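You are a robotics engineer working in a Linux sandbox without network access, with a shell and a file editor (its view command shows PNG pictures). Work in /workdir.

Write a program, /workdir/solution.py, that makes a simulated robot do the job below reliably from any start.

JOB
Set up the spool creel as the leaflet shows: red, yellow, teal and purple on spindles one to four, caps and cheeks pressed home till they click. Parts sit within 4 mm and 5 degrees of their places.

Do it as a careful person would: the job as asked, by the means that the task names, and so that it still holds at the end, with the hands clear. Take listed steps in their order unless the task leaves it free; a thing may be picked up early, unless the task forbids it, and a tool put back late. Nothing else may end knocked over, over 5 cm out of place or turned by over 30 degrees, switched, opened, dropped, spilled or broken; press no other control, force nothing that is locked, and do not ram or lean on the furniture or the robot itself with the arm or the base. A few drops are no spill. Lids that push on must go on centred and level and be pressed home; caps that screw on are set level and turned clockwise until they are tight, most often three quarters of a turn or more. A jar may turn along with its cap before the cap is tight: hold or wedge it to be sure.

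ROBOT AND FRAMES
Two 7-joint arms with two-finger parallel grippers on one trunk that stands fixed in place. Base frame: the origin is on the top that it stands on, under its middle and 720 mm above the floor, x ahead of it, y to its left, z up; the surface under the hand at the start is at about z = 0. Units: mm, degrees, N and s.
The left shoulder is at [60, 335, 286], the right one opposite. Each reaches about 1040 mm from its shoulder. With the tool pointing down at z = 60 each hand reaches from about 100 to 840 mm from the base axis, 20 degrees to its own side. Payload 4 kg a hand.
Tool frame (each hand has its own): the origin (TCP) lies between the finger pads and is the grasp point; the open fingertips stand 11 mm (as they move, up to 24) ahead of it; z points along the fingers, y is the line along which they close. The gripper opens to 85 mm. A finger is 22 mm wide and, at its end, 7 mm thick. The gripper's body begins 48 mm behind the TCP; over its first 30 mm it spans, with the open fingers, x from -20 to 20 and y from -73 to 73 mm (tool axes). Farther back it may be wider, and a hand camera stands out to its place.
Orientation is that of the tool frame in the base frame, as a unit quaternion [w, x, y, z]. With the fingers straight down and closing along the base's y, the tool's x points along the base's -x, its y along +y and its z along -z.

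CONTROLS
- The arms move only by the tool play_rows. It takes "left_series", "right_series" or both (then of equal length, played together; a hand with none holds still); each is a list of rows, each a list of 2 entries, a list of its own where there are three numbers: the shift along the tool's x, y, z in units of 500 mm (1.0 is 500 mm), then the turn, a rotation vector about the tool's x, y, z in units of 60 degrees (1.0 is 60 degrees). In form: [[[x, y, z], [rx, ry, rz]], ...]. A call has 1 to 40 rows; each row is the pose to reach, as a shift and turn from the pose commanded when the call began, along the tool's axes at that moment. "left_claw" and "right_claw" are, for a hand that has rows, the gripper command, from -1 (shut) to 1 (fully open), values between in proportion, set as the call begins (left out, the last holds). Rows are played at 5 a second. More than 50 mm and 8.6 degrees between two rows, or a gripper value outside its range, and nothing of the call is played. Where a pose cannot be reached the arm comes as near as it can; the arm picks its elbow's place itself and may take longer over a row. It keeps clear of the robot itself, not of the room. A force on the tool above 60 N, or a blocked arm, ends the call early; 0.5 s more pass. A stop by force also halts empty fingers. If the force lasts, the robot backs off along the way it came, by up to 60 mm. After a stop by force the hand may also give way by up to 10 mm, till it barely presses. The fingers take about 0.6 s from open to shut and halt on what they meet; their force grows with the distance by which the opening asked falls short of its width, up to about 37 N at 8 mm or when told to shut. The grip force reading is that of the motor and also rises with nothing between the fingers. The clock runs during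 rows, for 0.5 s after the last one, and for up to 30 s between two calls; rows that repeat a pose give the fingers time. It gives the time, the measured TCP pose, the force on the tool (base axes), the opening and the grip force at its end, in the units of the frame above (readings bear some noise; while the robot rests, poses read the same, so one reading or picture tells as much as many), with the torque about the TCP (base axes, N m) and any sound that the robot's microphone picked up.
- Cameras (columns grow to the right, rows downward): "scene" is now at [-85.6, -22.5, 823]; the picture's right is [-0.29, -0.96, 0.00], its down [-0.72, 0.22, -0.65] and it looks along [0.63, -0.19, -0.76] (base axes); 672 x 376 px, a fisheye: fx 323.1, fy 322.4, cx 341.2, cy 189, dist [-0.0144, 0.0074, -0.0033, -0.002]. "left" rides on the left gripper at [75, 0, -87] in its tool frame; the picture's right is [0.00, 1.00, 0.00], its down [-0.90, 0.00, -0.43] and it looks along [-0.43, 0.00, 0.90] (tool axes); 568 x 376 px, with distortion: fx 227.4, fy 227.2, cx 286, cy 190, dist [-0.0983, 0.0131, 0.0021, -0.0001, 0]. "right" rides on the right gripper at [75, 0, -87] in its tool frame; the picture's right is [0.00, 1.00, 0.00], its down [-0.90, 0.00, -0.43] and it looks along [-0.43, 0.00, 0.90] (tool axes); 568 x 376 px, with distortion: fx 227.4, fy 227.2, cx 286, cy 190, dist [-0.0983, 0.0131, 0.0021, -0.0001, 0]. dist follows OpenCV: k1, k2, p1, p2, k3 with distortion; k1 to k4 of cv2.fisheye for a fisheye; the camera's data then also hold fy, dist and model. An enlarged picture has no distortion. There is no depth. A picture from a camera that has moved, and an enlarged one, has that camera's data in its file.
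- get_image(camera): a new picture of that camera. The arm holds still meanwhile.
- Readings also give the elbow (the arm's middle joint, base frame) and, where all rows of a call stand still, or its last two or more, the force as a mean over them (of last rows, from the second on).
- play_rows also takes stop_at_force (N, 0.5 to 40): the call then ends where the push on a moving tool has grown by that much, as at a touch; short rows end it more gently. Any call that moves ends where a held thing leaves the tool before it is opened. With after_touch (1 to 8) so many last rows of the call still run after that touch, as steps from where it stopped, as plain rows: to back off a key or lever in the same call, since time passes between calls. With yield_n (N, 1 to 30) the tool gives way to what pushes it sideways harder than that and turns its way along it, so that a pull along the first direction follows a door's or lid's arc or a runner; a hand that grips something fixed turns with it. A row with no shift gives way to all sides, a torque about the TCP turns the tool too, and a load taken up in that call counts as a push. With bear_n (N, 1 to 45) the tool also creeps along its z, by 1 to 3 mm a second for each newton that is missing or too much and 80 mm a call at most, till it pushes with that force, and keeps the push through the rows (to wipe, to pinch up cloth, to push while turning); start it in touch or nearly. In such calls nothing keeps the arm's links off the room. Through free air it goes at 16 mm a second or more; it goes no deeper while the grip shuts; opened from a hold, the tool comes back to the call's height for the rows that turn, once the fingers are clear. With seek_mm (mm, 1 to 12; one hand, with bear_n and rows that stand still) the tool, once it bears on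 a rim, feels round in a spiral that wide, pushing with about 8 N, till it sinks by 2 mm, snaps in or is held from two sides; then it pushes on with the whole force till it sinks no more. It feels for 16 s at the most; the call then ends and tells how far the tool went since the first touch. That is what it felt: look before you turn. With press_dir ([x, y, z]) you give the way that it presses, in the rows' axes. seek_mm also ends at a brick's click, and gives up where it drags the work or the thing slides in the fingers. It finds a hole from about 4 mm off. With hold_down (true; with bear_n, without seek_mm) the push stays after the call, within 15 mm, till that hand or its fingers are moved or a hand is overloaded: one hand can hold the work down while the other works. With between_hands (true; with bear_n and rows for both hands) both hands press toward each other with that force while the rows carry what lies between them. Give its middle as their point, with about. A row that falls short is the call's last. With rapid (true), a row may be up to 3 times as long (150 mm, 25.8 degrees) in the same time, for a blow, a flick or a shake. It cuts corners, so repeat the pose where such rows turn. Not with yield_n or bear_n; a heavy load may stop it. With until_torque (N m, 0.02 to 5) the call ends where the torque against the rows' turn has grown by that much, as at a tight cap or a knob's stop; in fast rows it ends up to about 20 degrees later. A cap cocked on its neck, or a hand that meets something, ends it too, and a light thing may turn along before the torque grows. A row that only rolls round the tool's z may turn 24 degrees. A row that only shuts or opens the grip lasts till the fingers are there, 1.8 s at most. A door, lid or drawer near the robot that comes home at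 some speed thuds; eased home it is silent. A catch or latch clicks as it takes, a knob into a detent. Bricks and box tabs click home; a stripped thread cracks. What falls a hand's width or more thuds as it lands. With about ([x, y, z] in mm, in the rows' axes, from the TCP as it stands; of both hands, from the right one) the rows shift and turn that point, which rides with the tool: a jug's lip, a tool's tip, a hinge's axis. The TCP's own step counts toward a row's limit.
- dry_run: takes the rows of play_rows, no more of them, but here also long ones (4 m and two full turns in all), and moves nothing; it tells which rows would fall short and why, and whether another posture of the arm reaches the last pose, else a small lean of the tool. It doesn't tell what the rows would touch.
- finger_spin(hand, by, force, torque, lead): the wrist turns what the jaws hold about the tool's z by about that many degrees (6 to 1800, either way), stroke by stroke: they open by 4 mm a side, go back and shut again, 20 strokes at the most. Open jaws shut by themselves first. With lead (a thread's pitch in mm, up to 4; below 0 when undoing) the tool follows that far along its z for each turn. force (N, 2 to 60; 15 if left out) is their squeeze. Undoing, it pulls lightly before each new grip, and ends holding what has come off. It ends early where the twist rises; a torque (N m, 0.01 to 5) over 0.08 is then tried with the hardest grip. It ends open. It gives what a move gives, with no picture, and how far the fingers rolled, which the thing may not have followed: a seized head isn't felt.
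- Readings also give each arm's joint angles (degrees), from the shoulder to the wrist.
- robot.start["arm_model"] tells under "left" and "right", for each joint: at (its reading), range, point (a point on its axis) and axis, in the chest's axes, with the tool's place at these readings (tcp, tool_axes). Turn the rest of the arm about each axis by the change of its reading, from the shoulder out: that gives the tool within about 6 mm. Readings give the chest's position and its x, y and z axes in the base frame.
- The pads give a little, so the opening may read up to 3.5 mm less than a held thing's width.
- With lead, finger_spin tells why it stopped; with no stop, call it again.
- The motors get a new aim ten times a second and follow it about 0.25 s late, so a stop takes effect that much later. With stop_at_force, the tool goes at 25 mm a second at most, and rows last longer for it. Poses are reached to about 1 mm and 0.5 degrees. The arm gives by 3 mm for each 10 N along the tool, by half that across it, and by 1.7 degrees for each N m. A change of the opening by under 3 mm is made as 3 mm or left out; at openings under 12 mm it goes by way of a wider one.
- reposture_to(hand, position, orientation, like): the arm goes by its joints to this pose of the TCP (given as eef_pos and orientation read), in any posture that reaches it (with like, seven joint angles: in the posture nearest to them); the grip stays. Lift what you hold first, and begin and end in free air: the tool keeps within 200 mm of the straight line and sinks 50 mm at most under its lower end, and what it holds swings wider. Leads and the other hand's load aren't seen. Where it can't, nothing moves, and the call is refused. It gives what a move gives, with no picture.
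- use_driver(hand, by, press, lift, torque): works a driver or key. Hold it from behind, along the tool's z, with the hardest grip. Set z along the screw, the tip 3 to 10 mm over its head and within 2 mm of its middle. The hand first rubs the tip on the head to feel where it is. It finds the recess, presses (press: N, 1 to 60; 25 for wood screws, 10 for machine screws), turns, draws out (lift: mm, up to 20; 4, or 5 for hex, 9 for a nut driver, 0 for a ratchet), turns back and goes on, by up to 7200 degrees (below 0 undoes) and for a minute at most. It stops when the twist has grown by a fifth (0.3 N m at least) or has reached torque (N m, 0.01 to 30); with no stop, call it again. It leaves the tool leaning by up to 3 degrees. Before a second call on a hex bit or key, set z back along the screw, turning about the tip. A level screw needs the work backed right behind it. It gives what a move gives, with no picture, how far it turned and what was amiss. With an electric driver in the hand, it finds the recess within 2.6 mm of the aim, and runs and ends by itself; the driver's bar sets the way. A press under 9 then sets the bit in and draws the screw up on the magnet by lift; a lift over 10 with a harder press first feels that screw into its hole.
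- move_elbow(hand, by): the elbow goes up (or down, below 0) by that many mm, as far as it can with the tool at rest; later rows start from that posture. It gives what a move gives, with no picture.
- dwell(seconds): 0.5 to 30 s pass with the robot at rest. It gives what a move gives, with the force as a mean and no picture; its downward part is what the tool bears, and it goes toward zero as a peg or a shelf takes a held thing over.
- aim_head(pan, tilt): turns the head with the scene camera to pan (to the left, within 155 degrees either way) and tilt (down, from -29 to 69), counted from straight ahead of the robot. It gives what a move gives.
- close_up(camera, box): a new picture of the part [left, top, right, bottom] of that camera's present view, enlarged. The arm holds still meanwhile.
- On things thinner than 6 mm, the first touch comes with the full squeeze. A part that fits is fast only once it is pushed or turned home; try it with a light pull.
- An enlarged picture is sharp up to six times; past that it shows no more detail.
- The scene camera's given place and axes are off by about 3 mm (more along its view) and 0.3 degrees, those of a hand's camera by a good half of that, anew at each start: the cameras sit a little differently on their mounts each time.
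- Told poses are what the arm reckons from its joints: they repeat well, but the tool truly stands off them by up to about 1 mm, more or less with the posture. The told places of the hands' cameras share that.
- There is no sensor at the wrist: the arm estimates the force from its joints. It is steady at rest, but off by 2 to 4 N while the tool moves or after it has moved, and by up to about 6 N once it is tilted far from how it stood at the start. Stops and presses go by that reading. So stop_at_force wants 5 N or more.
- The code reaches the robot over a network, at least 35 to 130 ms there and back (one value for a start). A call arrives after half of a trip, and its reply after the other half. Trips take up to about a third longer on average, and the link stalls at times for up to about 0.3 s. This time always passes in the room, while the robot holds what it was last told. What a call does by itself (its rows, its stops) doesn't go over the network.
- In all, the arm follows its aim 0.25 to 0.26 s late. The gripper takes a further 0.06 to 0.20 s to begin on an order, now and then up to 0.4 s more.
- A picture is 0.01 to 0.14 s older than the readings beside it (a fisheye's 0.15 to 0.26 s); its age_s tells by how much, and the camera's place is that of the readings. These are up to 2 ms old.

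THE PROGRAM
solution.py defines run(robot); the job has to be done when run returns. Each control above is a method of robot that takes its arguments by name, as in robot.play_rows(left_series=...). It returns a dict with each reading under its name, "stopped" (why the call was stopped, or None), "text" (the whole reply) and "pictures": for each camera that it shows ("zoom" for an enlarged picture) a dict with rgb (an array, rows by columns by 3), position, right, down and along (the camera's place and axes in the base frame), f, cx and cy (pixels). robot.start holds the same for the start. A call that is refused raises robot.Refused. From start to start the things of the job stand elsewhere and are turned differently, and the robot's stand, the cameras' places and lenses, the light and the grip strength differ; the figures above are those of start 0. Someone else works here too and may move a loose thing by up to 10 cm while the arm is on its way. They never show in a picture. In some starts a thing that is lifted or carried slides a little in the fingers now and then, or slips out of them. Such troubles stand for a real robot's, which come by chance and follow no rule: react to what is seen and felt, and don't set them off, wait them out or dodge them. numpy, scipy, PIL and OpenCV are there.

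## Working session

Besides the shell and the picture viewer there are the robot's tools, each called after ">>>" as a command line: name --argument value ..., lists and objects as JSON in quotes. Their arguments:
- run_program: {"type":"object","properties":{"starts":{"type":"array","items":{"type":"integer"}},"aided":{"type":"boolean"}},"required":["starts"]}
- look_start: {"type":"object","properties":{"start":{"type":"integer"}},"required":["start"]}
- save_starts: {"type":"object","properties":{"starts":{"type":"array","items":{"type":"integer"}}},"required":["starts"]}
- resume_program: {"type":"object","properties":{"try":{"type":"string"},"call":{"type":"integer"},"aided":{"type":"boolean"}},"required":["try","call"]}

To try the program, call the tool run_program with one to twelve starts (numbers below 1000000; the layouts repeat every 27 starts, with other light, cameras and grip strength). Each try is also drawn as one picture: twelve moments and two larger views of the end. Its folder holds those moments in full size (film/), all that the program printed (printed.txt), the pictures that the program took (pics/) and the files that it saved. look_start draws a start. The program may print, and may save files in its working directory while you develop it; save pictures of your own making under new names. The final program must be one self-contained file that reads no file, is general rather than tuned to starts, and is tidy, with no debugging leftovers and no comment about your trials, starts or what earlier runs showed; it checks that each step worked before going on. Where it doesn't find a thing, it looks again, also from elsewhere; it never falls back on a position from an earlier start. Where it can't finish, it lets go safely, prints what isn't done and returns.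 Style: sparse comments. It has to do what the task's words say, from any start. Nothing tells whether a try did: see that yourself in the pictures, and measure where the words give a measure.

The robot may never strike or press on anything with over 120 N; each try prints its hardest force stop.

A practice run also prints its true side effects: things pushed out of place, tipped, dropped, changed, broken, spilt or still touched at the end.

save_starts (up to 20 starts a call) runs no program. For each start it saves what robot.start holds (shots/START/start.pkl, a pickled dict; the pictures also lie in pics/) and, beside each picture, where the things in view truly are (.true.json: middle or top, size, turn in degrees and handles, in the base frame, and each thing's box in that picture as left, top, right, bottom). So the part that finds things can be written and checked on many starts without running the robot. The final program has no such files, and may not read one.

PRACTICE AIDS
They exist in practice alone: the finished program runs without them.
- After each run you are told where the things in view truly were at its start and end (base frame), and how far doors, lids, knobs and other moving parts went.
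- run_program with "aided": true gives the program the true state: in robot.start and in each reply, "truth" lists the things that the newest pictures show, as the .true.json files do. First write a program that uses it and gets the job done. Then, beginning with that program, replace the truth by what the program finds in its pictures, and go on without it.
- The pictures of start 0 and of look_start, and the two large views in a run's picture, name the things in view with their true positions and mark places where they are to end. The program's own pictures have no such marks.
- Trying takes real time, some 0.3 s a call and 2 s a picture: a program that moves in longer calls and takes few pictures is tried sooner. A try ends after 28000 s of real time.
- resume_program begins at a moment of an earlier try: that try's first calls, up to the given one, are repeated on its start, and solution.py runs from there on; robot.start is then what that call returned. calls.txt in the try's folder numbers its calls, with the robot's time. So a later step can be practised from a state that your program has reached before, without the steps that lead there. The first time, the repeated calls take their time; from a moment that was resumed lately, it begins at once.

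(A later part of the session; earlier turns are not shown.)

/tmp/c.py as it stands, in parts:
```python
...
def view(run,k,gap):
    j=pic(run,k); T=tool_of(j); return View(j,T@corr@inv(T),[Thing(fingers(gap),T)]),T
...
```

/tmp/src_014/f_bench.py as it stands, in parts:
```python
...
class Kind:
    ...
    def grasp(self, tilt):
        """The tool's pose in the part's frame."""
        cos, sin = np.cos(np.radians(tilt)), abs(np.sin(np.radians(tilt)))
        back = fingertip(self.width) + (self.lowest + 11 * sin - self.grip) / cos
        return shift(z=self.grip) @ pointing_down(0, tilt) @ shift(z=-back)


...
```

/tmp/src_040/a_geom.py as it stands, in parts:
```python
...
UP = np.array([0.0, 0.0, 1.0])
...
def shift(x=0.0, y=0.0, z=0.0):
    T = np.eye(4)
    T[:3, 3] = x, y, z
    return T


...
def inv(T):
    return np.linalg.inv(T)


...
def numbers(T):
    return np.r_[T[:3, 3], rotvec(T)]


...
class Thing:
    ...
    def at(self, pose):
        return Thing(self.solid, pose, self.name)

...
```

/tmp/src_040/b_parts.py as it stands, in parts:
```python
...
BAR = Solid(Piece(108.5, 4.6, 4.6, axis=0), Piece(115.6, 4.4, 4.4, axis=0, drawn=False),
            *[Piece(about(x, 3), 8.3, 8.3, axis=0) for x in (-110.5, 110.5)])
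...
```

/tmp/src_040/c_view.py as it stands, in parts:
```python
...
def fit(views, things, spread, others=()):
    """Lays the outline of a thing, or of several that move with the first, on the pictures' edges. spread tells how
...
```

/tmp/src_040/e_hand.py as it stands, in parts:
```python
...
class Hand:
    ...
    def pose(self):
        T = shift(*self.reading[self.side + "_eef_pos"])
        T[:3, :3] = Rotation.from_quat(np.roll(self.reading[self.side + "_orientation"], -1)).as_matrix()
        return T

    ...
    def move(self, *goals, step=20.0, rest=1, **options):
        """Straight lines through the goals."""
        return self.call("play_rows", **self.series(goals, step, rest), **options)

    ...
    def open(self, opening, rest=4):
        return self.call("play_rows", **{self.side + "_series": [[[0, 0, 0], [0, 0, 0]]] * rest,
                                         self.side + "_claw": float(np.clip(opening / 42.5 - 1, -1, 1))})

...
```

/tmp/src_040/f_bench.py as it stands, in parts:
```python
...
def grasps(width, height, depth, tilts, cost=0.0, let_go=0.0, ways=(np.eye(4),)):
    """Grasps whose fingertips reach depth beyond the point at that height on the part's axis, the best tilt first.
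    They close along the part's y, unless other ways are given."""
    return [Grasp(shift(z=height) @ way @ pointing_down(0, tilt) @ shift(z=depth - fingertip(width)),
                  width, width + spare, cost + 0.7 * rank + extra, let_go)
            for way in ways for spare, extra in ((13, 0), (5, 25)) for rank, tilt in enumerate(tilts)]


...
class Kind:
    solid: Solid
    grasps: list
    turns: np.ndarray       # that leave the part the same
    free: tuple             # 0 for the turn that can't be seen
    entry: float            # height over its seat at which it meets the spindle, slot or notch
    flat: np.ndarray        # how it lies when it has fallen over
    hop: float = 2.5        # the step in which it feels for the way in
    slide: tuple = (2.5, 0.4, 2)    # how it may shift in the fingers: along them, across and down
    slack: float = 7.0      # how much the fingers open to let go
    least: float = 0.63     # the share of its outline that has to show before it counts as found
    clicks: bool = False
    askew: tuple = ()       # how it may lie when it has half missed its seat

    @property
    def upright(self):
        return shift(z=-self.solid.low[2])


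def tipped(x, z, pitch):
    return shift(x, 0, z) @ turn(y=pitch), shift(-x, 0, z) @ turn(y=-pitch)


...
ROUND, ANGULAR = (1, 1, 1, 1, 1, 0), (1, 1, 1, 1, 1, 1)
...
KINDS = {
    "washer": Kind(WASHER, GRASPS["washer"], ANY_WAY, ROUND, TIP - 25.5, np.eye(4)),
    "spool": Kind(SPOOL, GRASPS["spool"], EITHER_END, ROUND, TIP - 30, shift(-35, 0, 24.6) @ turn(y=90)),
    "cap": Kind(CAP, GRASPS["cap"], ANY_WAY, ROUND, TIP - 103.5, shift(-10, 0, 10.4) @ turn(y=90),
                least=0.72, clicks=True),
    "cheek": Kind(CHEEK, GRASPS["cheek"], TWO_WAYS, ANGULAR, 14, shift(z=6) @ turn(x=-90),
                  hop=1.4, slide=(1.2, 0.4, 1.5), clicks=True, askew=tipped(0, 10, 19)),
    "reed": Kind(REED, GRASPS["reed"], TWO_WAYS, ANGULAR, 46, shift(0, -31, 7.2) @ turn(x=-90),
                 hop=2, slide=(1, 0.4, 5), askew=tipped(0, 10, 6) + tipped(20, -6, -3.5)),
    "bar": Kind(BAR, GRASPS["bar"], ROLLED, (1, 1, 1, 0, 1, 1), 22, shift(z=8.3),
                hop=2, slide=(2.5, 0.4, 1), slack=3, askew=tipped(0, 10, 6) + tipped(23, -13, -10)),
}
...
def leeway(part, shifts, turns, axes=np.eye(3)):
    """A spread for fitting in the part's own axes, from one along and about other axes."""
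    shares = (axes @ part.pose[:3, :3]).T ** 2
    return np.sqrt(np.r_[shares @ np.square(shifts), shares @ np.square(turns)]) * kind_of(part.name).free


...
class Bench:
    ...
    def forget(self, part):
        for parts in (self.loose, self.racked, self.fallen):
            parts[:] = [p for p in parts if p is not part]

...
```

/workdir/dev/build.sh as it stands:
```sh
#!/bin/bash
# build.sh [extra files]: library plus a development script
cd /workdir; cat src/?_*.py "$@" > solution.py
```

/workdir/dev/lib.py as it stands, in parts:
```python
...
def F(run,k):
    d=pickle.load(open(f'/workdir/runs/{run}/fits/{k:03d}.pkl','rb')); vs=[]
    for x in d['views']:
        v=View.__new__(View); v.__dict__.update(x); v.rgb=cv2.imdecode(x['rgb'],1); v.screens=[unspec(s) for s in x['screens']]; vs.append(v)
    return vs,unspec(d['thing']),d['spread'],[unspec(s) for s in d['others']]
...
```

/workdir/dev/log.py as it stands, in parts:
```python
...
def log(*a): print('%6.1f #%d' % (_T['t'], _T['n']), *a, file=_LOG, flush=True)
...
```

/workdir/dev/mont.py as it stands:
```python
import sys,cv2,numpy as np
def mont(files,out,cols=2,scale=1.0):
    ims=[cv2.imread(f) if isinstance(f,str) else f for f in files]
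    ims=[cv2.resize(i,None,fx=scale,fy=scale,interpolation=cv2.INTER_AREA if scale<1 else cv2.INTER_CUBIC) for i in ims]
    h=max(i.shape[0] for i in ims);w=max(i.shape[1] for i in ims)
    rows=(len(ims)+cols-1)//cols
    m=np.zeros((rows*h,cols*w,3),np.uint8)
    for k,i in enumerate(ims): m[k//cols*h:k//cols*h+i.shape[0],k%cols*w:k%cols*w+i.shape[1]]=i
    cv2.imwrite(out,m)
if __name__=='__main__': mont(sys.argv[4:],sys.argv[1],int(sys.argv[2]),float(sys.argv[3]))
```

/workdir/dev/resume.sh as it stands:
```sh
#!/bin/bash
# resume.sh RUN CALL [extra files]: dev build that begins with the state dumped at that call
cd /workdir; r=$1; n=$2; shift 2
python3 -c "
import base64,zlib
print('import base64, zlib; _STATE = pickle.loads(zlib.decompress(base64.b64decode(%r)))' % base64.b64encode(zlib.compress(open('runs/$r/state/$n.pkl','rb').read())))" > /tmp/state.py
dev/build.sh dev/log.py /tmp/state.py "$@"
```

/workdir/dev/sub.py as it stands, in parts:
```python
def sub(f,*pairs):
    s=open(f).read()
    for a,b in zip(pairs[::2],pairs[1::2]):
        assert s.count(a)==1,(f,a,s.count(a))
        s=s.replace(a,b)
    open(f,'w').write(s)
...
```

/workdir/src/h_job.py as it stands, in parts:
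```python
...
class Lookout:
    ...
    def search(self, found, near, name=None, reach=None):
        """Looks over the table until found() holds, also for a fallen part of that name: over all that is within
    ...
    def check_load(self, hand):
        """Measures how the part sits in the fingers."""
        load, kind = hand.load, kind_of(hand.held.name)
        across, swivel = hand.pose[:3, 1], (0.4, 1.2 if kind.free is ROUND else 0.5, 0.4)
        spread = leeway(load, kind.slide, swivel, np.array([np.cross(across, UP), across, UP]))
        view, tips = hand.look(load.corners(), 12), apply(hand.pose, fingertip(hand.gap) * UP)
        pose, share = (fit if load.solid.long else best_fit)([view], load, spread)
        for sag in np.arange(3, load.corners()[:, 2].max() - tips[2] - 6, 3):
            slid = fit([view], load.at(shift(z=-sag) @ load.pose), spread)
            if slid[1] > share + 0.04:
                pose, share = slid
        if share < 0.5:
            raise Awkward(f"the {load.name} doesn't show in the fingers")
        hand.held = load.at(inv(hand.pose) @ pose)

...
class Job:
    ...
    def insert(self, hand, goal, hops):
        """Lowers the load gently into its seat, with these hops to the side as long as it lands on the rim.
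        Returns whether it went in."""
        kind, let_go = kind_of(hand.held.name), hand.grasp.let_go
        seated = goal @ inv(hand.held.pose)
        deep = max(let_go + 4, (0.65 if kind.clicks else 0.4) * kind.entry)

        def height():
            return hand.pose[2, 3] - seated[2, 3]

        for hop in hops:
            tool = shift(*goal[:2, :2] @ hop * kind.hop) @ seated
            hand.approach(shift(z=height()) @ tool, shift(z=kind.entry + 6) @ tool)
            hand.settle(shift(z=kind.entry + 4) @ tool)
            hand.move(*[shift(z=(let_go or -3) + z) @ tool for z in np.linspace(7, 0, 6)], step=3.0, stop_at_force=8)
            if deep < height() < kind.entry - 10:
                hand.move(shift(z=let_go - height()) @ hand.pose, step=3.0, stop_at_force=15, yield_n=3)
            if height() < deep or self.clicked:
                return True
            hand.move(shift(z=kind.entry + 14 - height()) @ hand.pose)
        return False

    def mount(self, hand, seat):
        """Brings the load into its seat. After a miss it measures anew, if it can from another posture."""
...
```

View /tmp/m.png

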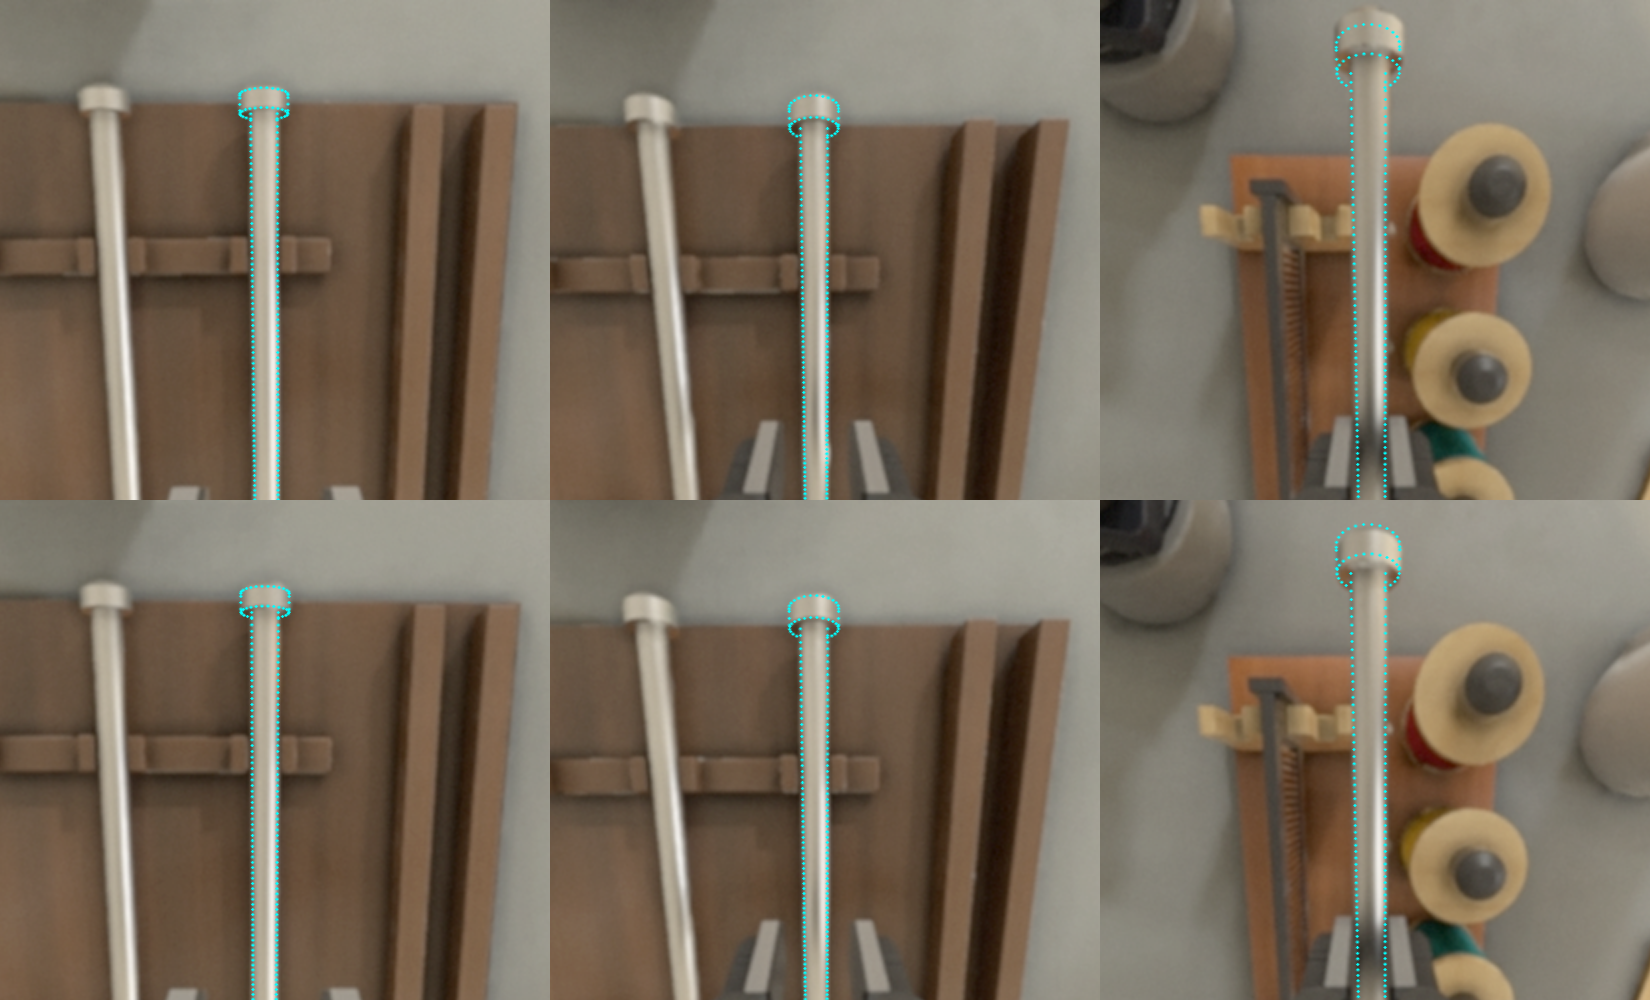

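```bash
cd /workdir; cat > /tmp/d.py <<'E'
from lib import *
import re
for kind in ('bar','reed'):
    rows=[]
    for f in sorted(glob.glob('/workdir/runs/0[234]*/log.txt')):
        run=f.split('/')[-2]; first=False
        for l in open(f):
            if 'FETCH '+kind in l: first=True
            m=re.search(r'fit (\d+) check_load\*? '+kind+r' share ([\d.]+) moved \[([^\]]*)\] at \[([^\]]*)\] (\S+) err \[([^\]]*)\]',l)
            if m and first:
                first=False
                mv=np.array(m.group(3).split(),float); yaw=np.radians(float(m.group(5))); e=np.array(m.group(6).split(),float)
                ex=e[0]*np.cos(yaw)+e[1]*np.sin(yaw)
                if np.abs(e).max()<15: rows.append((run,int(m.group(1)),mv[0],ex,ex-mv[0],mv[2],e[2]))
    A=np.array([r[2:] for r in rows]); print(kind,len(A),'moved, err after, err before, moved z, err z: rms',np.sqrt((A**2).mean(0)))
    for r in rows:
        if abs(r[2])>0.9 or abs(r[3])>1.5: print('  ',r[0],r[1],np.array(r[2:]))
E
dev/py /tmp/d.py
```

```text
bar 52 moved, err after, err before, moved z, err z: rms [0.92 2.23 2.26 0.36 2.75]
   020_start5 19 [ 0.91  1.58  0.67 -0.1  -0.03]
   024_start19 145 [ 1.23  0.98 -0.25 -0.03 -0.44]
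   024_start3 130 [ 1.03  0.12 -0.91 -0.04 -0.87]
   026_start31 108 [-1.54  0.9   2.44 -0.21 -0.16]
   026_start31 115 [ 1.1  -0.28 -1.38  0.29 -0.43]
   026_start32 107 [ 1.09  1.61  0.52 -0.07  0.79]
   026_start32 144 [-0.91 -2.04 -1.13  0.2  -5.42]
   026_start32 160 [-0.87 13.91 14.78 -0.04  0.33]
   026_start36 131 [ 0.93  0.92 -0.01  0.16 -0.52]
   034_start32 787 [ 1.27  1.63  0.36 -0.22  2.28]
   034_start32 796 [ 0.96  3.7   2.74 -0.11  0.92]
   034_start41 482 [-0.94 -0.48  0.46 -0.1  -0.86]
   034_start61 493 [ 2.    1.68 -0.32 -0.05  0.56]
   036_start70 64 [-1.22 -2.34 -1.12  1.14  7.64]
   036_start70 76 [ 1.63  1.08 -0.55 -0.36  0.31]
   037_start57 325 [-1.34 -0.52  0.82 -0.01 -0.38]
   037_start64 257 [-1.31 -0.23  1.08  1.84 13.98]
   037_start67 437 [ 2.81  1.19 -1.62 -0.18 -0.65]
   037_start67 503 [ 1.98  3.44  1.46 -0.36 -0.86]
reed 32 moved, err after, err before, moved z, err z: rms [0.55 1.23 1.42 1.91 2.32]
   026_start31 102 [ 0.33 -1.86 -2.19 -2.67 -2.68]
   031_start28 83 [-0.92  0.35  1.27 -0.53 -1.88]
   031_start28 117 [ 0.52  1.69  1.17 -2.66  0.09]
   031_start35 58 [ 1.03  0.26 -0.77 -0.83 -1.06]
   034_start32 633 [ 0.1  -1.65 -1.75  1.18  0.29]
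   034_start56 475 [-1.04  4.67  5.71  4.86  7.83]
   037_start32 187 [ 0.02  1.57  1.55 -1.37 -1.78]
   037_start57 202 [ 1.24 -0.58 -1.82  0.21 -0.98]
   037_start67 223 [ 1.36  1.25 -0.11 -0.34 -2.16]
```

```bash
cd /workdir; cat > /tmp/e.py <<'E'
from lib import *
import re
from c import view
# the troubled try, each picture fitted from the one before
for name,sp in (('old',(2.5,.4,1,0,.5,.4)),('new',(.5,.4,1,0,3,.4))):
    held=nom=inv(KINDS['bar'].grasps[0].pose); print(name)
    for kl in (577,586,615,625,655,666,700,746,756,792,819,832,866):
        v,T=view('040_start24',kl,10); p,s=fit([v],Thing(BAR,T@held,'bar'),sp); held=inv(T)@p
        print('  ',kl,numbers(inv(nom)@held),'%.2f'%s)
for kind,olds,news in (('bar',(2.5,.4,1,0,.5,.4),(.5,.4,1,0,3,.4)),('reed',(1,.4,5,.4,.5,.4),(.7,.4,5,.4,2,.4))):
    rows=[]
    for f in sorted(glob.glob('/workdir/runs/0[234]*/log.txt')):
        run=f.split('/')[-2]; first=False
        if run[:3] in ('026','031','034','036','037'): continue
        for l in open(f):
            if 'FETCH '+kind in l: first=True
            m=re.search(r'fit (\d+) check_load\*? '+kind+r' share',l)
            if m and first:
                first=False
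                try: vs,th,sp,ot=F(run,int(m.group(1)))
                except Exception as e: continue
                a,sa=fit(vs,th,sp); c,sc=fit(vs,th,news)
                rows.append(np.r_[numbers(inv(th.pose)@a)[[0,2,4]],sa,numbers(inv(th.pose)@c)[[0,2,4]],sc])
    A=np.array(rows); print(kind,len(A),'x z pitch share (old | new)\n mean',A.mean(0),'\n sd  ',A.std(0),'\n max ',np.abs(A).max(0),'\n min ',A.min(0))
E
PYTHONPATH=/tmp:dev dev/py /tmp/e.py
```

```text
Traceback (most recent call last):
  File "/tmp/e.py", line 1, in <module>
    from lib import *
  File "/workdir/dev/lib.py", line 4, in <module>
    for _f in sorted(glob.glob('/workdir/src/?_*.py')): exec(compile(open(_f).read(),_f,'exec'))
                                                        ~~~~^^^^^^^^^^^^^^^^^^^^^^^^^^^^^^^^^^^^
  File "/workdir/src/a_geom.py", line 8, in <module>
    import cv2
ModuleNotFoundError: No module named 'cv2'
```

```bash
cd /workdir; cat dev/py; dev/py /tmp/e.py
```

```text
#!/bin/bash
cd /workdir; PYTHONPATH=dev:$PYTHONPATH python3 "$@"
old
   577 [-2.2  -0.53  0.04  0.    0.03 -0.6 ] 0.82
   586 [-3.72 -0.51  0.14  0.    0.03 -0.79] 0.81
   615 [-4.33 -0.71  0.34  0.    0.17 -0.86] 0.85
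   625 [-4.23 -0.5   0.31  0.    0.08 -0.72] 0.83
   655 [-3.59 -0.64  0.2   0.    0.02 -0.82] 0.83
   666 [-4.01 -0.68  0.27  0.    0.02 -0.83] 0.83
   700 [-4.1  -0.64  0.3   0.    0.05 -0.81] 0.86
   746 [-4.55 -0.51  0.48  0.    0.07 -0.8 ] 0.85
   756 [-4.35 -0.56  0.55  0.    0.11 -0.79] 0.85
   792 [-4.32 -0.56  0.67  0.    0.11 -0.69] 0.85
   819 [-4.56 -0.44  0.75  0.    0.16 -0.76] 0.88
   832 [-4.51 -0.62  0.83  0.    0.21 -0.77] 0.88
   866 [-2.36 -0.66  0.67  0.    0.07 -0.74] 0.91
new
   577 [-0.12 -0.49  0.11  0.    2.33 -0.47] 0.88
   586 [-0.41 -0.51  0.41  0.    3.33 -0.7 ] 0.88
   615 [-0.71 -0.66  0.7  -0.    3.65 -0.79] 0.89
   625 [-0.97 -0.49  0.97 -0.    2.93 -0.66] 0.90
   655 [-1.13 -0.62  1.01 -0.01  2.09 -0.78] 0.92
   666 [-1.33 -0.58  1.22 -0.01  2.21 -0.73] 0.89
   700 [-1.53 -0.61  1.43 -0.01  1.98 -0.77] 0.89
   746 [-1.76 -0.53  1.81 -0.01  2.02 -0.78] 0.89
   756 [-1.83 -0.63  1.81 -0.01  1.83 -0.82] 0.91
   792 [-1.95 -0.58  2.08 -0.01  1.64 -0.69] 0.89
   819 [-2.11 -0.48  2.29 -0.01  1.7  -0.77] 0.90
   832 [-2.21 -0.64  2.33 -0.01  1.61 -0.77] 0.90
   866 [-2.17 -0.68  2.21 -0.03 -0.55 -0.76] 0.92
bar 80 x z pitch share (old | new)
 mean [ 0.21 -0.06 -0.    0.87  0.03 -0.12 -0.27  0.87] 
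 sd   [0.88 0.25 0.21 0.06 0.3  0.32 1.19 0.06] 
 max  [2.32 0.89 0.51 0.97 1.32 1.19 3.59 0.96] 
 min  [-1.48 -0.73 -0.47  0.61 -0.53 -1.19 -3.59  0.62]
reed 43 x z pitch share (old | new)
 mean [-0.26 -0.61  0.2   0.89 -0.09 -1.01  0.78  0.89] 
 sd   [0.73 1.08 0.13 0.04 0.23 1.42 0.55 0.05] 
 max  [2.86 2.76 0.41 0.94 0.58 5.17 2.21 0.94] 
 min  [-2.86 -2.76 -0.12  0.79 -0.58 -5.17 -1.7   0.76]
```

```bash
cd /workdir; cat > /tmp/s.py <<'E'
import sys; sys.path.insert(0,'dev')
from sub import sub
sub('src/f_bench.py','''    slack: float = 7.0      # how much''','''    swivel: float = 1.2     # and how it may turn between the pads
    slack: float = 7.0      # how much''')
sub('src/f_bench.py','slide=(1.2, 0.4, 1.5), clicks','slide=(1.2, 0.4, 1.5), swivel=0.5, clicks')
sub('src/f_bench.py','slide=(1, 0.4, 5), askew','slide=(1, 0.4, 5), swivel=0.5, askew')
sub('src/f_bench.py','slide=(2.5, 0.4, 1), slack=3','slide=(0.5, 0.4, 1), swivel=2.5, slack=3')
sub('src/h_job.py','''        across, swivel = hand.pose[:3, 1], (0.4, 1.2 if kind.free is ROUND else 0.5, 0.4)
        spread = leeway(load, kind.slide, swivel, np.array([np.cross(across, UP), across, UP]))
''','''        across = hand.pose[:3, 1]
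        spread = leeway(load, kind.slide, (0.4, kind.swivel, 0.4), np.array([np.cross(across, UP), across, UP]))
''')
E
python3 /tmp/s.py; diff -r src /tmp/src_040
cat > /tmp/x.py <<'E'
_load0 = _load
def _load(job):
    _load0(job); b = job.bench; h = job.hands[0]
    bar = [p for p in b.racked if p.name == 'bar'][0]; b.forget(bar)
    h.grasp = KINDS['bar'].grasps[0]; h.held = bar.at(inv(h.grasp.pose) @ shift(_OFF))
_check = Lookout.check_load
def _check2(self, hand):
    _check(self, hand)
    tr = _T['truth']; tr = tr.get('things', tr) if isinstance(tr, dict) else tr
    log('HELD', numbers(hand.grasp.pose @ hand.held.pose), [t for t in tr if 'bar' in t['name'] and t['centre'][2] > 100])
Lookout.check_load = _check2
_OFF = 0
TRIES = 4
E
dev/resume.sh 041_start24 480 /tmp/x.py
```

```text
diff -r src/f_bench.py /tmp/src_040/f_bench.py
32d31
<     swivel: float = 1.2     # and how it may turn between the pads
79c78
<                   hop=1.4, slide=(1.2, 0.4, 1.5), swivel=0.5, clicks=True, askew=tipped(0, 10, 19)),
---
>                   hop=1.4, slide=(1.2, 0.4, 1.5), clicks=True, askew=tipped(0, 10, 19)),
81c80
<                  hop=2, slide=(1, 0.4, 5), swivel=0.5, askew=tipped(0, 10, 6) + tipped(20, -6, -3.5)),
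---
>                  hop=2, slide=(1, 0.4, 5), askew=tipped(0, 10, 6) + tipped(20, -6, -3.5)),
83c82
<                 hop=2, slide=(0.5, 0.4, 1), swivel=2.5, slack=3, askew=tipped(0, 10, 6) + tipped(23, -13, -10)),
---
>                 hop=2, slide=(2.5, 0.4, 1), slack=3, askew=tipped(0, 10, 6) + tipped(23, -13, -10)),
diff -r src/h_job.py /tmp/src_040/h_job.py
209,210c209,210
<         across = hand.pose[:3, 1]
<         spread = leeway(load, kind.slide, (0.4, kind.swivel, 0.4), np.array([np.cross(across, UP), across, UP]))
---
>         across, swivel = hand.pose[:3, 1], (0.4, 1.2 if kind.free is ROUND else 0.5, 0.4)
>         spread = leeway(load, kind.slide, swivel, np.array([np.cross(across, UP), across, UP]))
```

>>> resume_program --try "040_start24" --call 522 --aided true

```text
start 24: the program ran to its end; ended at 1151 s after 39 calls; force stops 0; side effects: none; picture: runs/042_start24/film.png
truly, at the start (base frame, mm): creel base middle [199.0, 161.0, 58.0], turned 9.0 degrees; felt brake washer middle [232.0, 416.0, 19.0], turned -91.0 degrees; red yarn spool middle [437.0, 301.0, 35.0], turned -84.0 degrees; felt brake washer middle [286.0, 415.0, 19.0], turned -91.0 degrees; yellow yarn spool middle [319.0, 9.0, 35.0], turned -78.0 degrees; felt brake washer middle [340.0, 414.0, 19.0], turned -91.0 degrees; teal yarn spool middle [404.0, 552.0, 35.0], turned -60.0 degrees; felt brake washer middle [394.0, 413.0, 19.0], turned -91.0 degrees; purple yarn spool middle [463.0, 207.0, 35.0], turned 17.0 degrees; tension bar middle [252.0, -238.0, 21.0], turned -81.0 degrees; tension bar middle [261.0, -292.0, 21.0], turned -81.0 degrees; reed middle [269.0, -347.0, 47.0], turned 9.0 degrees; stop cap middle [333.0, 557.0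, 10.0], turned 153.0 degrees; stop cap middle [370.0, 485.0, 18.0], turned 122.0 degrees; stop cap middle [342.0, 320.0, 10.0], turned -134.0 degrees; slotted cheek middle [178.0, -179.0, 43.0], turned -81.0 degrees
truly, at the end (base frame, mm): creel base middle [199.0, 161.0, 58.0], turned 9.0 degrees; red yarn spool middle [87.0, 192.0, 65.0], turned -81.0 degrees; felt brake washer middle [89.0, 192.0, 28.0], turned -129.0 degrees; yellow yarn spool middle [158.0, 203.0, 65.0], turned -84.0 degrees; felt brake washer middle [297.0, 222.0, 28.0], turned -70.0 degrees; teal yarn spool middle [228.0, 213.0, 65.0], turned -171.0 degrees; felt brake washer middle [227.0, 212.0, 28.0], turned -128.0 degrees; purple yarn spool middle [297.0, 223.0, 65.0], turned -34.0 degrees; tension bar middle [201.0, 142.0, 66.0], turned -81.0 degrees; tension bar middle [208.0, 101.0, 66.0], turned 99.0 degrees; reed middle [205.0, 122.0, 68.0], turned -171.0 degrees; stop cap middle [227.0, 212.0, 113.0], turned 71.0 degrees; stop cap middle [296.0, 223.0, 113.0], turned 70.0 degrees; stop cap middle [88.0, 192.0, 113.0], turned 124.0 degrees; stop cap middle [158.0, 202.0, 113.0], turned -124.0 degrees; slotted cheek middle [106.0, 106.0, 47.0], turned -171.0 degrees
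The creel is set up.
sim 1151 s, 519 calls, cpu 10
```

```bash
cd /workdir; grep -v "repo \|approach\|rise\|settle" runs/042_start24/log.txt | cut -c1-520 | head -50
```

```text
   0.0 #480 STEP bar 
   0.0 #480 AIM left 
1066.8 #482   fit 1 check_load bar share 0.91 moved [-0.25  0.55  0.3   0.    3.02 -0.39] at [181.38 161.17 146.3 ] 8.4 err [-0.62  0.17  1.3 ]
1066.8 #482   fit 2 check_load bar share 0.65 moved [ 0.03  0.58  0.14  0.   -1.55 -0.46] at [181.65 161.24 143.14] 8.3 err [-0.35  0.24 -1.86]
1066.8 #482   fit 3 check_load bar share 0.64 moved [-0.01  0.56  0.28  0.   -0.   -0.47] at [181.62 161.22 140.28] 8.3 err [-0.38  0.22 -4.72]
1066.8 #482 HELD [-0.25  0.55  0.3   0.    3.02 -0.39] [{'name': 'tension bar', 'centre': [182.0, 161.0, 145.0], 'size': [17.0, 17.0, 231.0], 'yaw': -80.0, 'tilt': 86, 'foot_top_z': [127.0, 163.0]}]
1066.8 #483   fit 4 fitted base share 0.82 moved [ 0.31 -0.33  0.18 -0.01  0.   -0.57] at [198.59 161.04   0.18] 8.1 err [-0.4   0.05 -0.02]
1066.8 #483 INSERT left  
1077.2 #487    play l insert 12 {'stop_at_force': 8} [203.9 142.7  87.1] q [ 39  20  -4 137 -12  29 138] F [-1.6  4.   4.1] gap 9.6 32.6  
1077.2 #487 insert 0.0s height 3.9
1079.2 #488    play l let_go 3 {'left_claw': -0.71} [203.6 143.7  86.9] q [ 39  20  -5 138 -12  29 139] F [-1.   3.3  1.4] gap 11.6 0.1  
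1080.8 #489 EXAMINE left bar
1080.8 #490   fit 5 examine* bar share 0.88 moved [-0.56 -0.36  0.32  0.    0.13  0.01] at [200.76 141.79  65.82] 8.1 err [-0.24 -0.21 -0.18]
1091.5 #493   fit 6 examine* bar share 0.83 moved [-0.75 -0.36  0.   -0.   -0.28 -0.  ] at [200.57 141.77  65.5 ] 8.1 err [-0.43 -0.23 -0.5 ]
1091.5 #493   fit 7 examine* bar share 0.72 moved [-0.16 -0.27  0.06 -0.   -0.16 -0.03] at [201.14 141.94  65.56] 8.0 err [ 0.14 -0.06 -0.44]
1091.5 #493   fit 8 examine bar share 0.86 moved [  0.23  -0.36 -10.11   0.    -6.35  -0.01] at [200.5  141.75  65.42] 8.1 err [-0.5  -0.25 -0.58]
1091.5 #493   fit 9 examine bar share 0.86 moved [-1.87 -0.35 -9.96  0.    5.58  0.01] at [200.5  141.76  65.4 ] 8.1 err [-0.5  -0.24 -0.6 ]
1091.5 #493   fit 10 examine bar share 0.58 moved [ 3.18 -0.37 12.69 -0.    9.68 -0.02] at [225.01 145.22  65.55] 8.1 err [24.01  3.22 -0.45]
1091.5 #493   fit 11 examine bar share 0.44 moved [ 2.18 -0.27  5.35 -0.   -4.85  0.13] at [181.58 139.16  57.39] 8.2 err [-19.42  -2.84  -8.61]
1091.5 #493 examine 2.1s off 0.8 bar
1091.5 #493 attempt 3.1s ok
1091.5 #493 STEP bar 
1091.5 #493 TAKE bar 
1091.5 #493 pick 0.3s (np.float64(12.5), 'left', [72.0, 55.0, 0.0, 45.0, 0.0, 80.0, -81.0], 'spin', 180, 'tilt', 0, 'w', 9.5)
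1091.5 #493 FETCH bar left   
1100.0 #496    play l fetch 1 {'left_claw': -0.47} [ 259.3 -292.7  164. ] q [ 73  55   1  45  -1  80 -80] F [-1.1 -0.8  1.2] gap 22.1 0.0  
1100.0 #497   fit 12 fetch* bar share 0.85 moved [-0.63  1.53 -0.57  0.   -0.02 -0.47] at [ 259.9  -290.67   20.43] 8.4 err [-1.1   1.33 -0.57]
1100.0 #497   fit 13 fetch* bar share 0.85 moved [-0.57  1.44 -0.06 -0.   -0.   -0.41] at [ 259.98 -290.75   20.94] 8.4 err [-1.02  1.25 -0.06]
1105.4 #499   fit 14 fetch* bar share 0.88 moved [-0.31 -0.11 -0.71  0.    0.01 -0.16] at [ 259.68 -290.9    20.23] 8.3 err [-1.32  1.1  -0.77]
1109.3 #501    play l fetch 2 {'left_claw': -1.0} [ 259.6 -290.4   38.7] q [ 72  61   1  56  -1  63 -80] F [0.6 0.8 2.6] gap 9.9 32.4  
1110.7 #502    play l fetch 2 {'stop_at_force': 20} [ 259.5 -291.    52.7] q [ 73  61   1  54  -1  66 -80] F [-0.3  1.2 -1.9] gap 9.6 33.1  
1112.7 #503    play l fetch 7 {} [ 260.2 -291.4  164.8] q [ 73  55   2  45  -1  80 -80] F [ 0.3  0.5 -0.9] gap 9.6 32.7  
1112.7 #503 AIM left 
1116.0 #505   fit 15 check_load bar share 0.79 moved [-0.06 -1.66 -0.13  0.   -0.14 -0.49] at [223.41  82.26 146.78] -172.5 err [-0.59  1.26  0.78]
1116.0 #505   fit 16 check_load bar share 0.72 moved [-0.28 -2.54  0.11 -0.    0.68 -0.24] at [223.54  82.96 144.41] -172.6 err [-0.46  1.96 -1.59]
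1116.0 #505   fit 17 check_load bar share 0.65 moved [-0.14 -0.7   0.16 -0.   -3.91  0.81] at [223.62  81.3  140.58] -169.5 err [-0.38  0.3  -5.42]
1116.0 #505   fit 18 check_load bar share 0.64 moved [-0.07 -2.05  0.05 -0.   -3.25  0.83] at [223.39  82.53 138.12] -169.8 err [-0.61  1.53 -7.88]
1116.0 #505 HELD [-0.08 -1.66 -0.6  -0.46 -0.12 -0.47] [{'name': 'tension bar', 'centre': [224.0, 81.0, 146.0], 'size': [17.0, 17.0, 231.0], 'yaw': -82.0, 'tilt': 90, 'foot_top_z': [135.0, 158.0]}]
1116.0 #506   fit 19 fitted base share 0.77 moved [-0.04  2.17 -0.27  0.07  0.02  0.23] at [198.25 163.19  -0.27] 8.3 err [-0.72  2.12 -0.47]
1116.0 #507 INSERT left  
1128.3 #512    play l insert 12 {'stop_at_force': 8} [208.9  92.6  84.4] q [ 66  36   0 112   8  59 -80] F [ 0.2 -1.5  0.8] gap 9.6 33.1  
1128.3 #512 insert 0.0s height 3.4
1129.5 #513    play l let_go 3 {'left_claw': -0.71} [209.   92.9  84.1] q [ 66  36   0 112   8  59 -80] F [ 0.  -0.9  0.6] gap 12.5 0.5  
1131.3 #514 EXAMINE left bar
1131.3 #515   fit 20 examine* bar share 0.91 moved [ 0.27 -0.48 -0.18  0.    0.79 -0.11] at [207.39 102.38  65.32] 8.2 err [-0.61  1.38 -0.68]
1135.2 #517   fit 21 examine* bar share 0.79 moved [-0.2  -1.19  1.29 -0.   -0.19 -0.05] at [207.03 101.62  66.79] 8.2 err [-0.97  0.62  0.79]
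1135.2 #517   fit 22 examine* bar share 0.65 moved [ 0.03 -0.58  0.03 -0.    0.02 -0.08] at [207.17 102.25  65.53] 8.2 err [-0.83  1.25 -0.47]
1135.2 #517   fit 23 examine* bar share 0.80 moved [-0.33 -1.19  1.54  0.   -0.17 -0.06] at [206.9  101.6   67.04] 8.2 err [-1.1   0.6   1.04]
1135.2 #517   fit 24 <genexpr> bar share 0.81 moved [ 0.   -0.01 -0.04 -0.   -0.03  0.  ] at [206.91 101.6   67.  ] 8.2 err [-1.09  0.6   1.  ]
1135.2 #517   fit 25 <genexpr> bar share 0.53 moved [-0.25 -0.    0.56  0.   -0.05 -0.01] at [183.02  98.13  67.27] 8.2 err [-24.98  -2.87   1.27]
```

```bash
cd /workdir; cat >> /tmp/x.py <<'E'
_OFF = 3.0
_fetch0 = Job.fetch
def _fetch3(self, *a):
    _fetch0(self, *a); h = self.holder; h.held = h.held.at(h.held.pose @ shift(-3.0))
Job.fetch = _fetch3
E
dev/resume.sh 041_start24 480 /tmp/x.py
```

```text
(no output)
```

>>> resume_program --try "040_start24" --call 522 --aided true

```text
start 24: the program ran to its end; ended at 1258 s after 100 calls; force stops 0; side effects: none; picture: runs/043_start24/film.png
truly, at the start (base frame, mm): creel base middle [199.0, 161.0, 58.0], turned 9.0 degrees; felt brake washer middle [232.0, 416.0, 19.0], turned -91.0 degrees; red yarn spool middle [437.0, 301.0, 35.0], turned -84.0 degrees; felt brake washer middle [286.0, 415.0, 19.0], turned -91.0 degrees; yellow yarn spool middle [319.0, 9.0, 35.0], turned -78.0 degrees; felt brake washer middle [340.0, 414.0, 19.0], turned -91.0 degrees; teal yarn spool middle [404.0, 552.0, 35.0], turned -60.0 degrees; felt brake washer middle [394.0, 413.0, 19.0], turned -91.0 degrees; purple yarn spool middle [463.0, 207.0, 35.0], turned 17.0 degrees; tension bar middle [252.0, -238.0, 21.0], turned -81.0 degrees; tension bar middle [261.0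, -292.0, 21.0], turned -81.0 degrees; reed middle [269.0, -347.0, 47.0], turned 9.0 degrees; stop cap middle [333.0, 557.0, 10.0], turned 153.0 degrees; stop cap middle [370.0, 485.0, 18.0], turned 122.0 degrees; stop cap middle [342.0, 320.0, 10.0], turned -134.0 degrees; slotted cheek middle [178.0, -179.0, 43.0], turned -81.0 degrees
truly, at the end (base frame, mm): creel base middle [199.0, 161.0, 58.0], turned 9.0 degrees; red yarn spool middle [87.0, 192.0, 65.0], turned -81.0 degrees; yellow yarn spool middle [158.0, 203.0, 65.0], turned -84.0 degrees; teal yarn spool middle [228.0, 213.0, 65.0], turned -171.0 degrees; purple yarn spool middle [297.0, 223.0, 65.0], turned -34.0 degrees; tension bar middle [197.0, 141.0, 77.0], turned -82.0 degrees; tension bar middle [261.0, -292.0, 21.0], turned -81.0 degrees; reed middle [205.0, 122.0, 68.0], turned -171.0 degrees; stop cap middle [227.0, 212.0, 113.0], turned 71.0 degrees; stop cap middle [296.0, 223.0, 113.0], turned 70.0 degrees; stop cap middle [88.0, 192.0, 113.0], turned 124.0 degrees; stop cap middle [158.0, 202.0, 113.0], turned -124.0 degrees; slotted cheek middle [106.0, 106.0, 47.0], turned -171.0 degrees; slotted cheek middle [304.0, 136.0, 47.0], turned 8.0 degrees
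Stopped: the bar lies where the fingers can't take it.
Not done: bar, bar.
sim 1258 s, 580 calls, cpu 19
```

```bash
cd /workdir; grep "HELD\|insert\|!!\|STEP\|examine [0-9]\|SET_ASIDE" runs/043_start24/log.txt | cut -c1-230 | head -70
```

```text
   0.0 #480 STEP bar 
1066.8 #482 HELD [ 2.94  0.36  0.15  0.   -2.95 -0.47] [{'name': 'tension bar', 'centre': [179.0, 160.0, 147.0], 'size': [17.0, 17.0, 231.0], 'yaw': -81.0, 'tilt': 90, 'foot_top_z': [136.0, 157.0]}]
1076.6 #487    play l insert 12 {'stop_at_force': 8} [201.9 142.2  92.5] q [ 35  22  -3 134 -17  36 148] F [ 0.2 -0.3  2.1] gap 9.6 32.6  STOP
1077.9 #488    play l insert 4 {'stop_at_force': 15, 'yield_n': 3} [202.1 142.2  92.4] q [ 35  22  -4 134 -17  36 148] F [-0.2  0.   3.1] gap 9.6 32.5  STOP
1079.1 #489    play l insert 3 {} [202.  142.3 118.9] q [ 35  17  -3 132 -16  42 146] F [-1.3 -1.5 -1.5] gap 9.6 33.3  
1079.1 #489 insert 0.0s !! MISS 35.9
1083.2 #492 HELD [ 2.58  0.53  0.44 -0.01 -6.52 -0.51] [{'name': 'tension bar', 'centre': [171.0, 163.0, 149.0], 'size': [17.0, 17.0, 231.0], 'yaw': -82.0, 'tilt': 97, 'foot_top_z': [126.0, 172.0]}]
1092.3 #496    play l insert 12 {'stop_at_force': 8} [204.3 142.6  91.6] q [  7  29 -38 131   5  37 124] F [ 0.2 -0.6  3.2] gap 9.6 32.9  STOP
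1093.4 #497    play l insert 3 {'stop_at_force': 15, 'yield_n': 3} [204.3 142.6  91.6] q [  7  29 -38 131   5  37 124] F [-0.4 -1.1  3.2] gap 9.6 32.4  STOP
1094.6 #498    play l insert 3 {} [204.3 142.5 119.2] q [  4  25 -41 129   2  43 126] F [ 0.6 -0.7 -0.6] gap 9.6 33.1  
1099.6 #501    play l insert 12 {'stop_at_force': 8} [205.7 142.7  91.7] q [  6  29 -38 131   6  37 124] F [-1.1  0.2  2.6] gap 9.6 32.7  STOP
1100.9 #502    play l insert 4 {'stop_at_force': 15, 'yield_n': 3} [205.8 142.7  91.7] q [  6  29 -38 131   6  37 124] F [-1.3 -0.7  1.4] gap 9.6 33.1  STOP
1102.1 #503    play l insert 3 {} [205.6 142.6 119. ] q [  3  25 -42 129   3  43 126] F [ 0.7 -0.2  0.3] gap 9.6 32.5  
1109.3 #508    play l insert 12 {'stop_at_force': 8} [202.3 142.   92.4] q [  6  29 -39 132   6  37 123] F [ 0.7 -0.4  1.6] gap 9.6 32.3  STOP
1110.5 #509    play l insert 4 {'stop_at_force': 15, 'yield_n': 3} [202.8 142.3  91.6] q [  6  29 -39 132   6  36 123] F [ 0.8 -0.4  1.1] gap 9.6 32.9  STOP
1111.7 #510    play l insert 3 {} [202.8 142.3 118.6] q [  3  25 -42 130   3  42 125] F [0.9 0.6 0.6] gap 9.6 32.8  
1119.2 #515    play l insert 12 {'stop_at_force': 8} [205.2 142.9  92.1] q [  6  30 -40 131   7  37 123] F [1.  0.1 0.7] gap 9.6 32.8  STOP
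1120.4 #516    play l insert 4 {'stop_at_force': 15, 'yield_n': 3} [205.1 142.8  91.9] q [  5  30 -40 131   7  37 123] F [ 1.  -0.3  0.4] gap 9.6 32.3  STOP
1121.6 #517    play l insert 3 {} [204.7 142.9 118.5] q [  2  26 -43 129   4  43 125] F [-0.5 -0.3 -1.2] gap 9.6 32.8  
1122.8 #518 !! insert Bump the hand met something
1126.2 #521 HELD [ 2.31  0.78  0.64 -0.04 -9.53 -0.25] [{'name': 'tension bar', 'centre': [167.0, 163.0, 153.0], 'size': [17.0, 17.0, 231.0], 'yaw': -82.0, 'tilt': 96, 'foot_top_z': [132.0, 174.0]}]
1135.4 #525    play l insert 12 {'stop_at_force': 8} [205.9 142.5  92.9] q [ -7  39 -57 129  22  42 106] F [-0.1  3.9 -0.7] gap 9.6 32.3  STOP
1136.6 #526    play l insert 4 {'stop_at_force': 15, 'yield_n': 3} [205.7 142.5  91. ] q [ -7  39 -57 130  22  42 106] F [0.5 2.8 3.5] gap 9.6 32.7  STOP
1137.8 #527    play l insert 3 {} [205.9 142.1 117.8] q [-10  36 -62 128  19  47 108] F [ 0.9 -1.  -0.6] gap 9.6 33.1  
1137.8 #527 insert 0.0s !! MISS 35.7
1139.2 #528 !! aim Awkward the bar can't be set down as it is held
1139.2 #528 SET_ASIDE left 
1197.6 #552 HELD [-2.94 -0.92 -2.56 -0.12 -2.11  0.16] [{'name': 'tension bar', 'centre': [216.0, 123.0, 146.0], 'size': [17.0, 17.0, 231.0], 'yaw': -82.0, 'tilt': 90, 'foot_top_z': [136.0, 156.0]}]
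1207.6 #557    play r insert 12 {'stop_at_force': 8} [198.2 141.3  94. ] q [ 76  38   1  96   3  46 -68] F [2.1 1.1 0.6] gap 9.6 33.1  STOP
1207.6 #557 insert 0.0s height 7.9
1217.4 #562 examine 4.5s off 11.0 bar
1217.4 #562 !! attempt Hiccup the bar doesn't sit in its place
1250.9 #578 !! take Lost the bar lies where the fingers can't take it
```

```bash
cd /workdir; cat > /tmp/s.py <<'E'
import sys; sys.path.insert(0,'dev')
from sub import sub
sub('src/f_bench.py','''    hop: float = 2.5 ''','''    deep: float = 0.4       # the share of that height under which it counts as in
    hop: float = 2.5 ''')
sub('src/f_bench.py','least=0.72, clicks=True','deep=0.65, least=0.72, clicks=True')
sub('src/f_bench.py','hop=1.4, slide','deep=0.65, hop=1.4, slide')
sub('src/f_bench.py','hop=2, slide=(1, 0.4, 5)','slide=(1, 0.4, 5)')
sub('src/f_bench.py','''                hop=2, slide=(0.5, 0.4, 1), swivel=2.5, slack=3, askew=tipped(0, 10, 6) + tipped(23, -13, -10)),''',
'''                deep=0.27, hop=2.8, slide=(0.5, 0.4, 1), swivel=2.5, slack=3,
                askew=tipped(0, 10, 6) + tipped(23, -13, -10)),''')
sub('src/h_job.py','''        seated = goal @ inv(hand.held.pose)
        deep = max(let_go + 4, (0.65 if kind.clicks else 0.4) * kind.entry)

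        def height():
            return hand.pose[2, 3] - seated[2, 3]

        for hop in hops:
            tool = shift(*goal[:2, :2] @ hop * kind.hop) @ seated
''','''        deep = max(let_go + 3, kind.deep * kind.entry)

        def height():
            return hand.pose[2, 3] - tool[2, 3]

        for hop in hops:
            tool = shift(*goal[:2, :2] @ hop * kind.hop) @ goal @ inv(hand.held.pose)
''')
sub('src/h_job.py','''            hand.move(shift(z=kind.entry + 14 - height()) @ hand.pose)
''','''            hand.move(shift(z=kind.entry + 14 - height()) @ hand.pose)
            if kind.solid.long:     # landing on one end swivels it in the fingers
                self.lookout.check_load(hand)
''')
E
python3 /tmp/s.py; awk 'length>120' src/*.py; dev/resume.sh 041_start24 480 /tmp/x.py
```

```text
(no output)
```

>>> resume_program --try "040_start24" --call 522 --aided true

```text
start 24: the program ran to its end; ended at 1386 s after 178 calls; force stops 0; side effects: none; picture: runs/044_start24/film.png
truly, at the start (base frame, mm): creel base middle [199.0, 161.0, 58.0], turned 9.0 degrees; felt brake washer middle [232.0, 416.0, 19.0], turned -91.0 degrees; red yarn spool middle [437.0, 301.0, 35.0], turned -84.0 degrees; felt brake washer middle [286.0, 415.0, 19.0], turned -91.0 degrees; yellow yarn spool middle [319.0, 9.0, 35.0], turned -78.0 degrees; felt brake washer middle [340.0, 414.0, 19.0], turned -91.0 degrees; teal yarn spool middle [404.0, 552.0, 35.0], turned -60.0 degrees; felt brake washer middle [394.0, 413.0, 19.0], turned -91.0 degrees; purple yarn spool middle [463.0, 207.0, 35.0], turned 17.0 degrees; tension bar middle [252.0, -238.0, 21.0], turned -81.0 degrees; tension bar middle [261.0, -292.0, 21.0], turned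 -81.0 degrees; reed middle [269.0, -347.0, 47.0], turned 9.0 degrees; stop cap middle [333.0, 557.0, 10.0], turned 153.0 degrees; stop cap middle [370.0, 485.0, 18.0], turned 122.0 degrees; stop cap middle [342.0, 320.0, 10.0], turned -134.0 degrees; slotted cheek middle [178.0, -179.0, 43.0], turned -81.0 degrees
truly, at the end (base frame, mm): creel base middle [199.0, 161.0, 58.0], turned 9.0 degrees; red yarn spool middle [87.0, 192.0, 65.0], turned -81.0 degrees; yellow yarn spool middle [158.0, 203.0, 65.0], turned -84.0 degrees; teal yarn spool middle [228.0, 213.0, 65.0], turned -171.0 degrees; purple yarn spool middle [297.0, 223.0, 65.0], turned -34.0 degrees; tension bar middle [201.0, 142.0, 66.0], turned 99.0 degrees; tension bar middle [208.0, 101.0, 66.0], turned 99.0 degrees; reed middle [204.0, 121.0, 68.0], turned -171.0 degrees; stop cap middle [227.0, 212.0, 113.0], turned 71.0 degrees; stop cap middle [296.0, 223.0, 113.0], turned 70.0 degrees; stop cap middle [88.0, 192.0, 113.0], turned 124.0 degrees; stop cap middle [158.0, 202.0, 113.0], turned -124.0 degrees; slotted cheek middle [106.0, 106.0, 47.0], turned -171.0 degrees; slotted cheek middle [304.0, 136.0, 47.0], turned 8.0 degrees
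The creel is set up.
sim 1386 s, 658 calls, cpu 23
```

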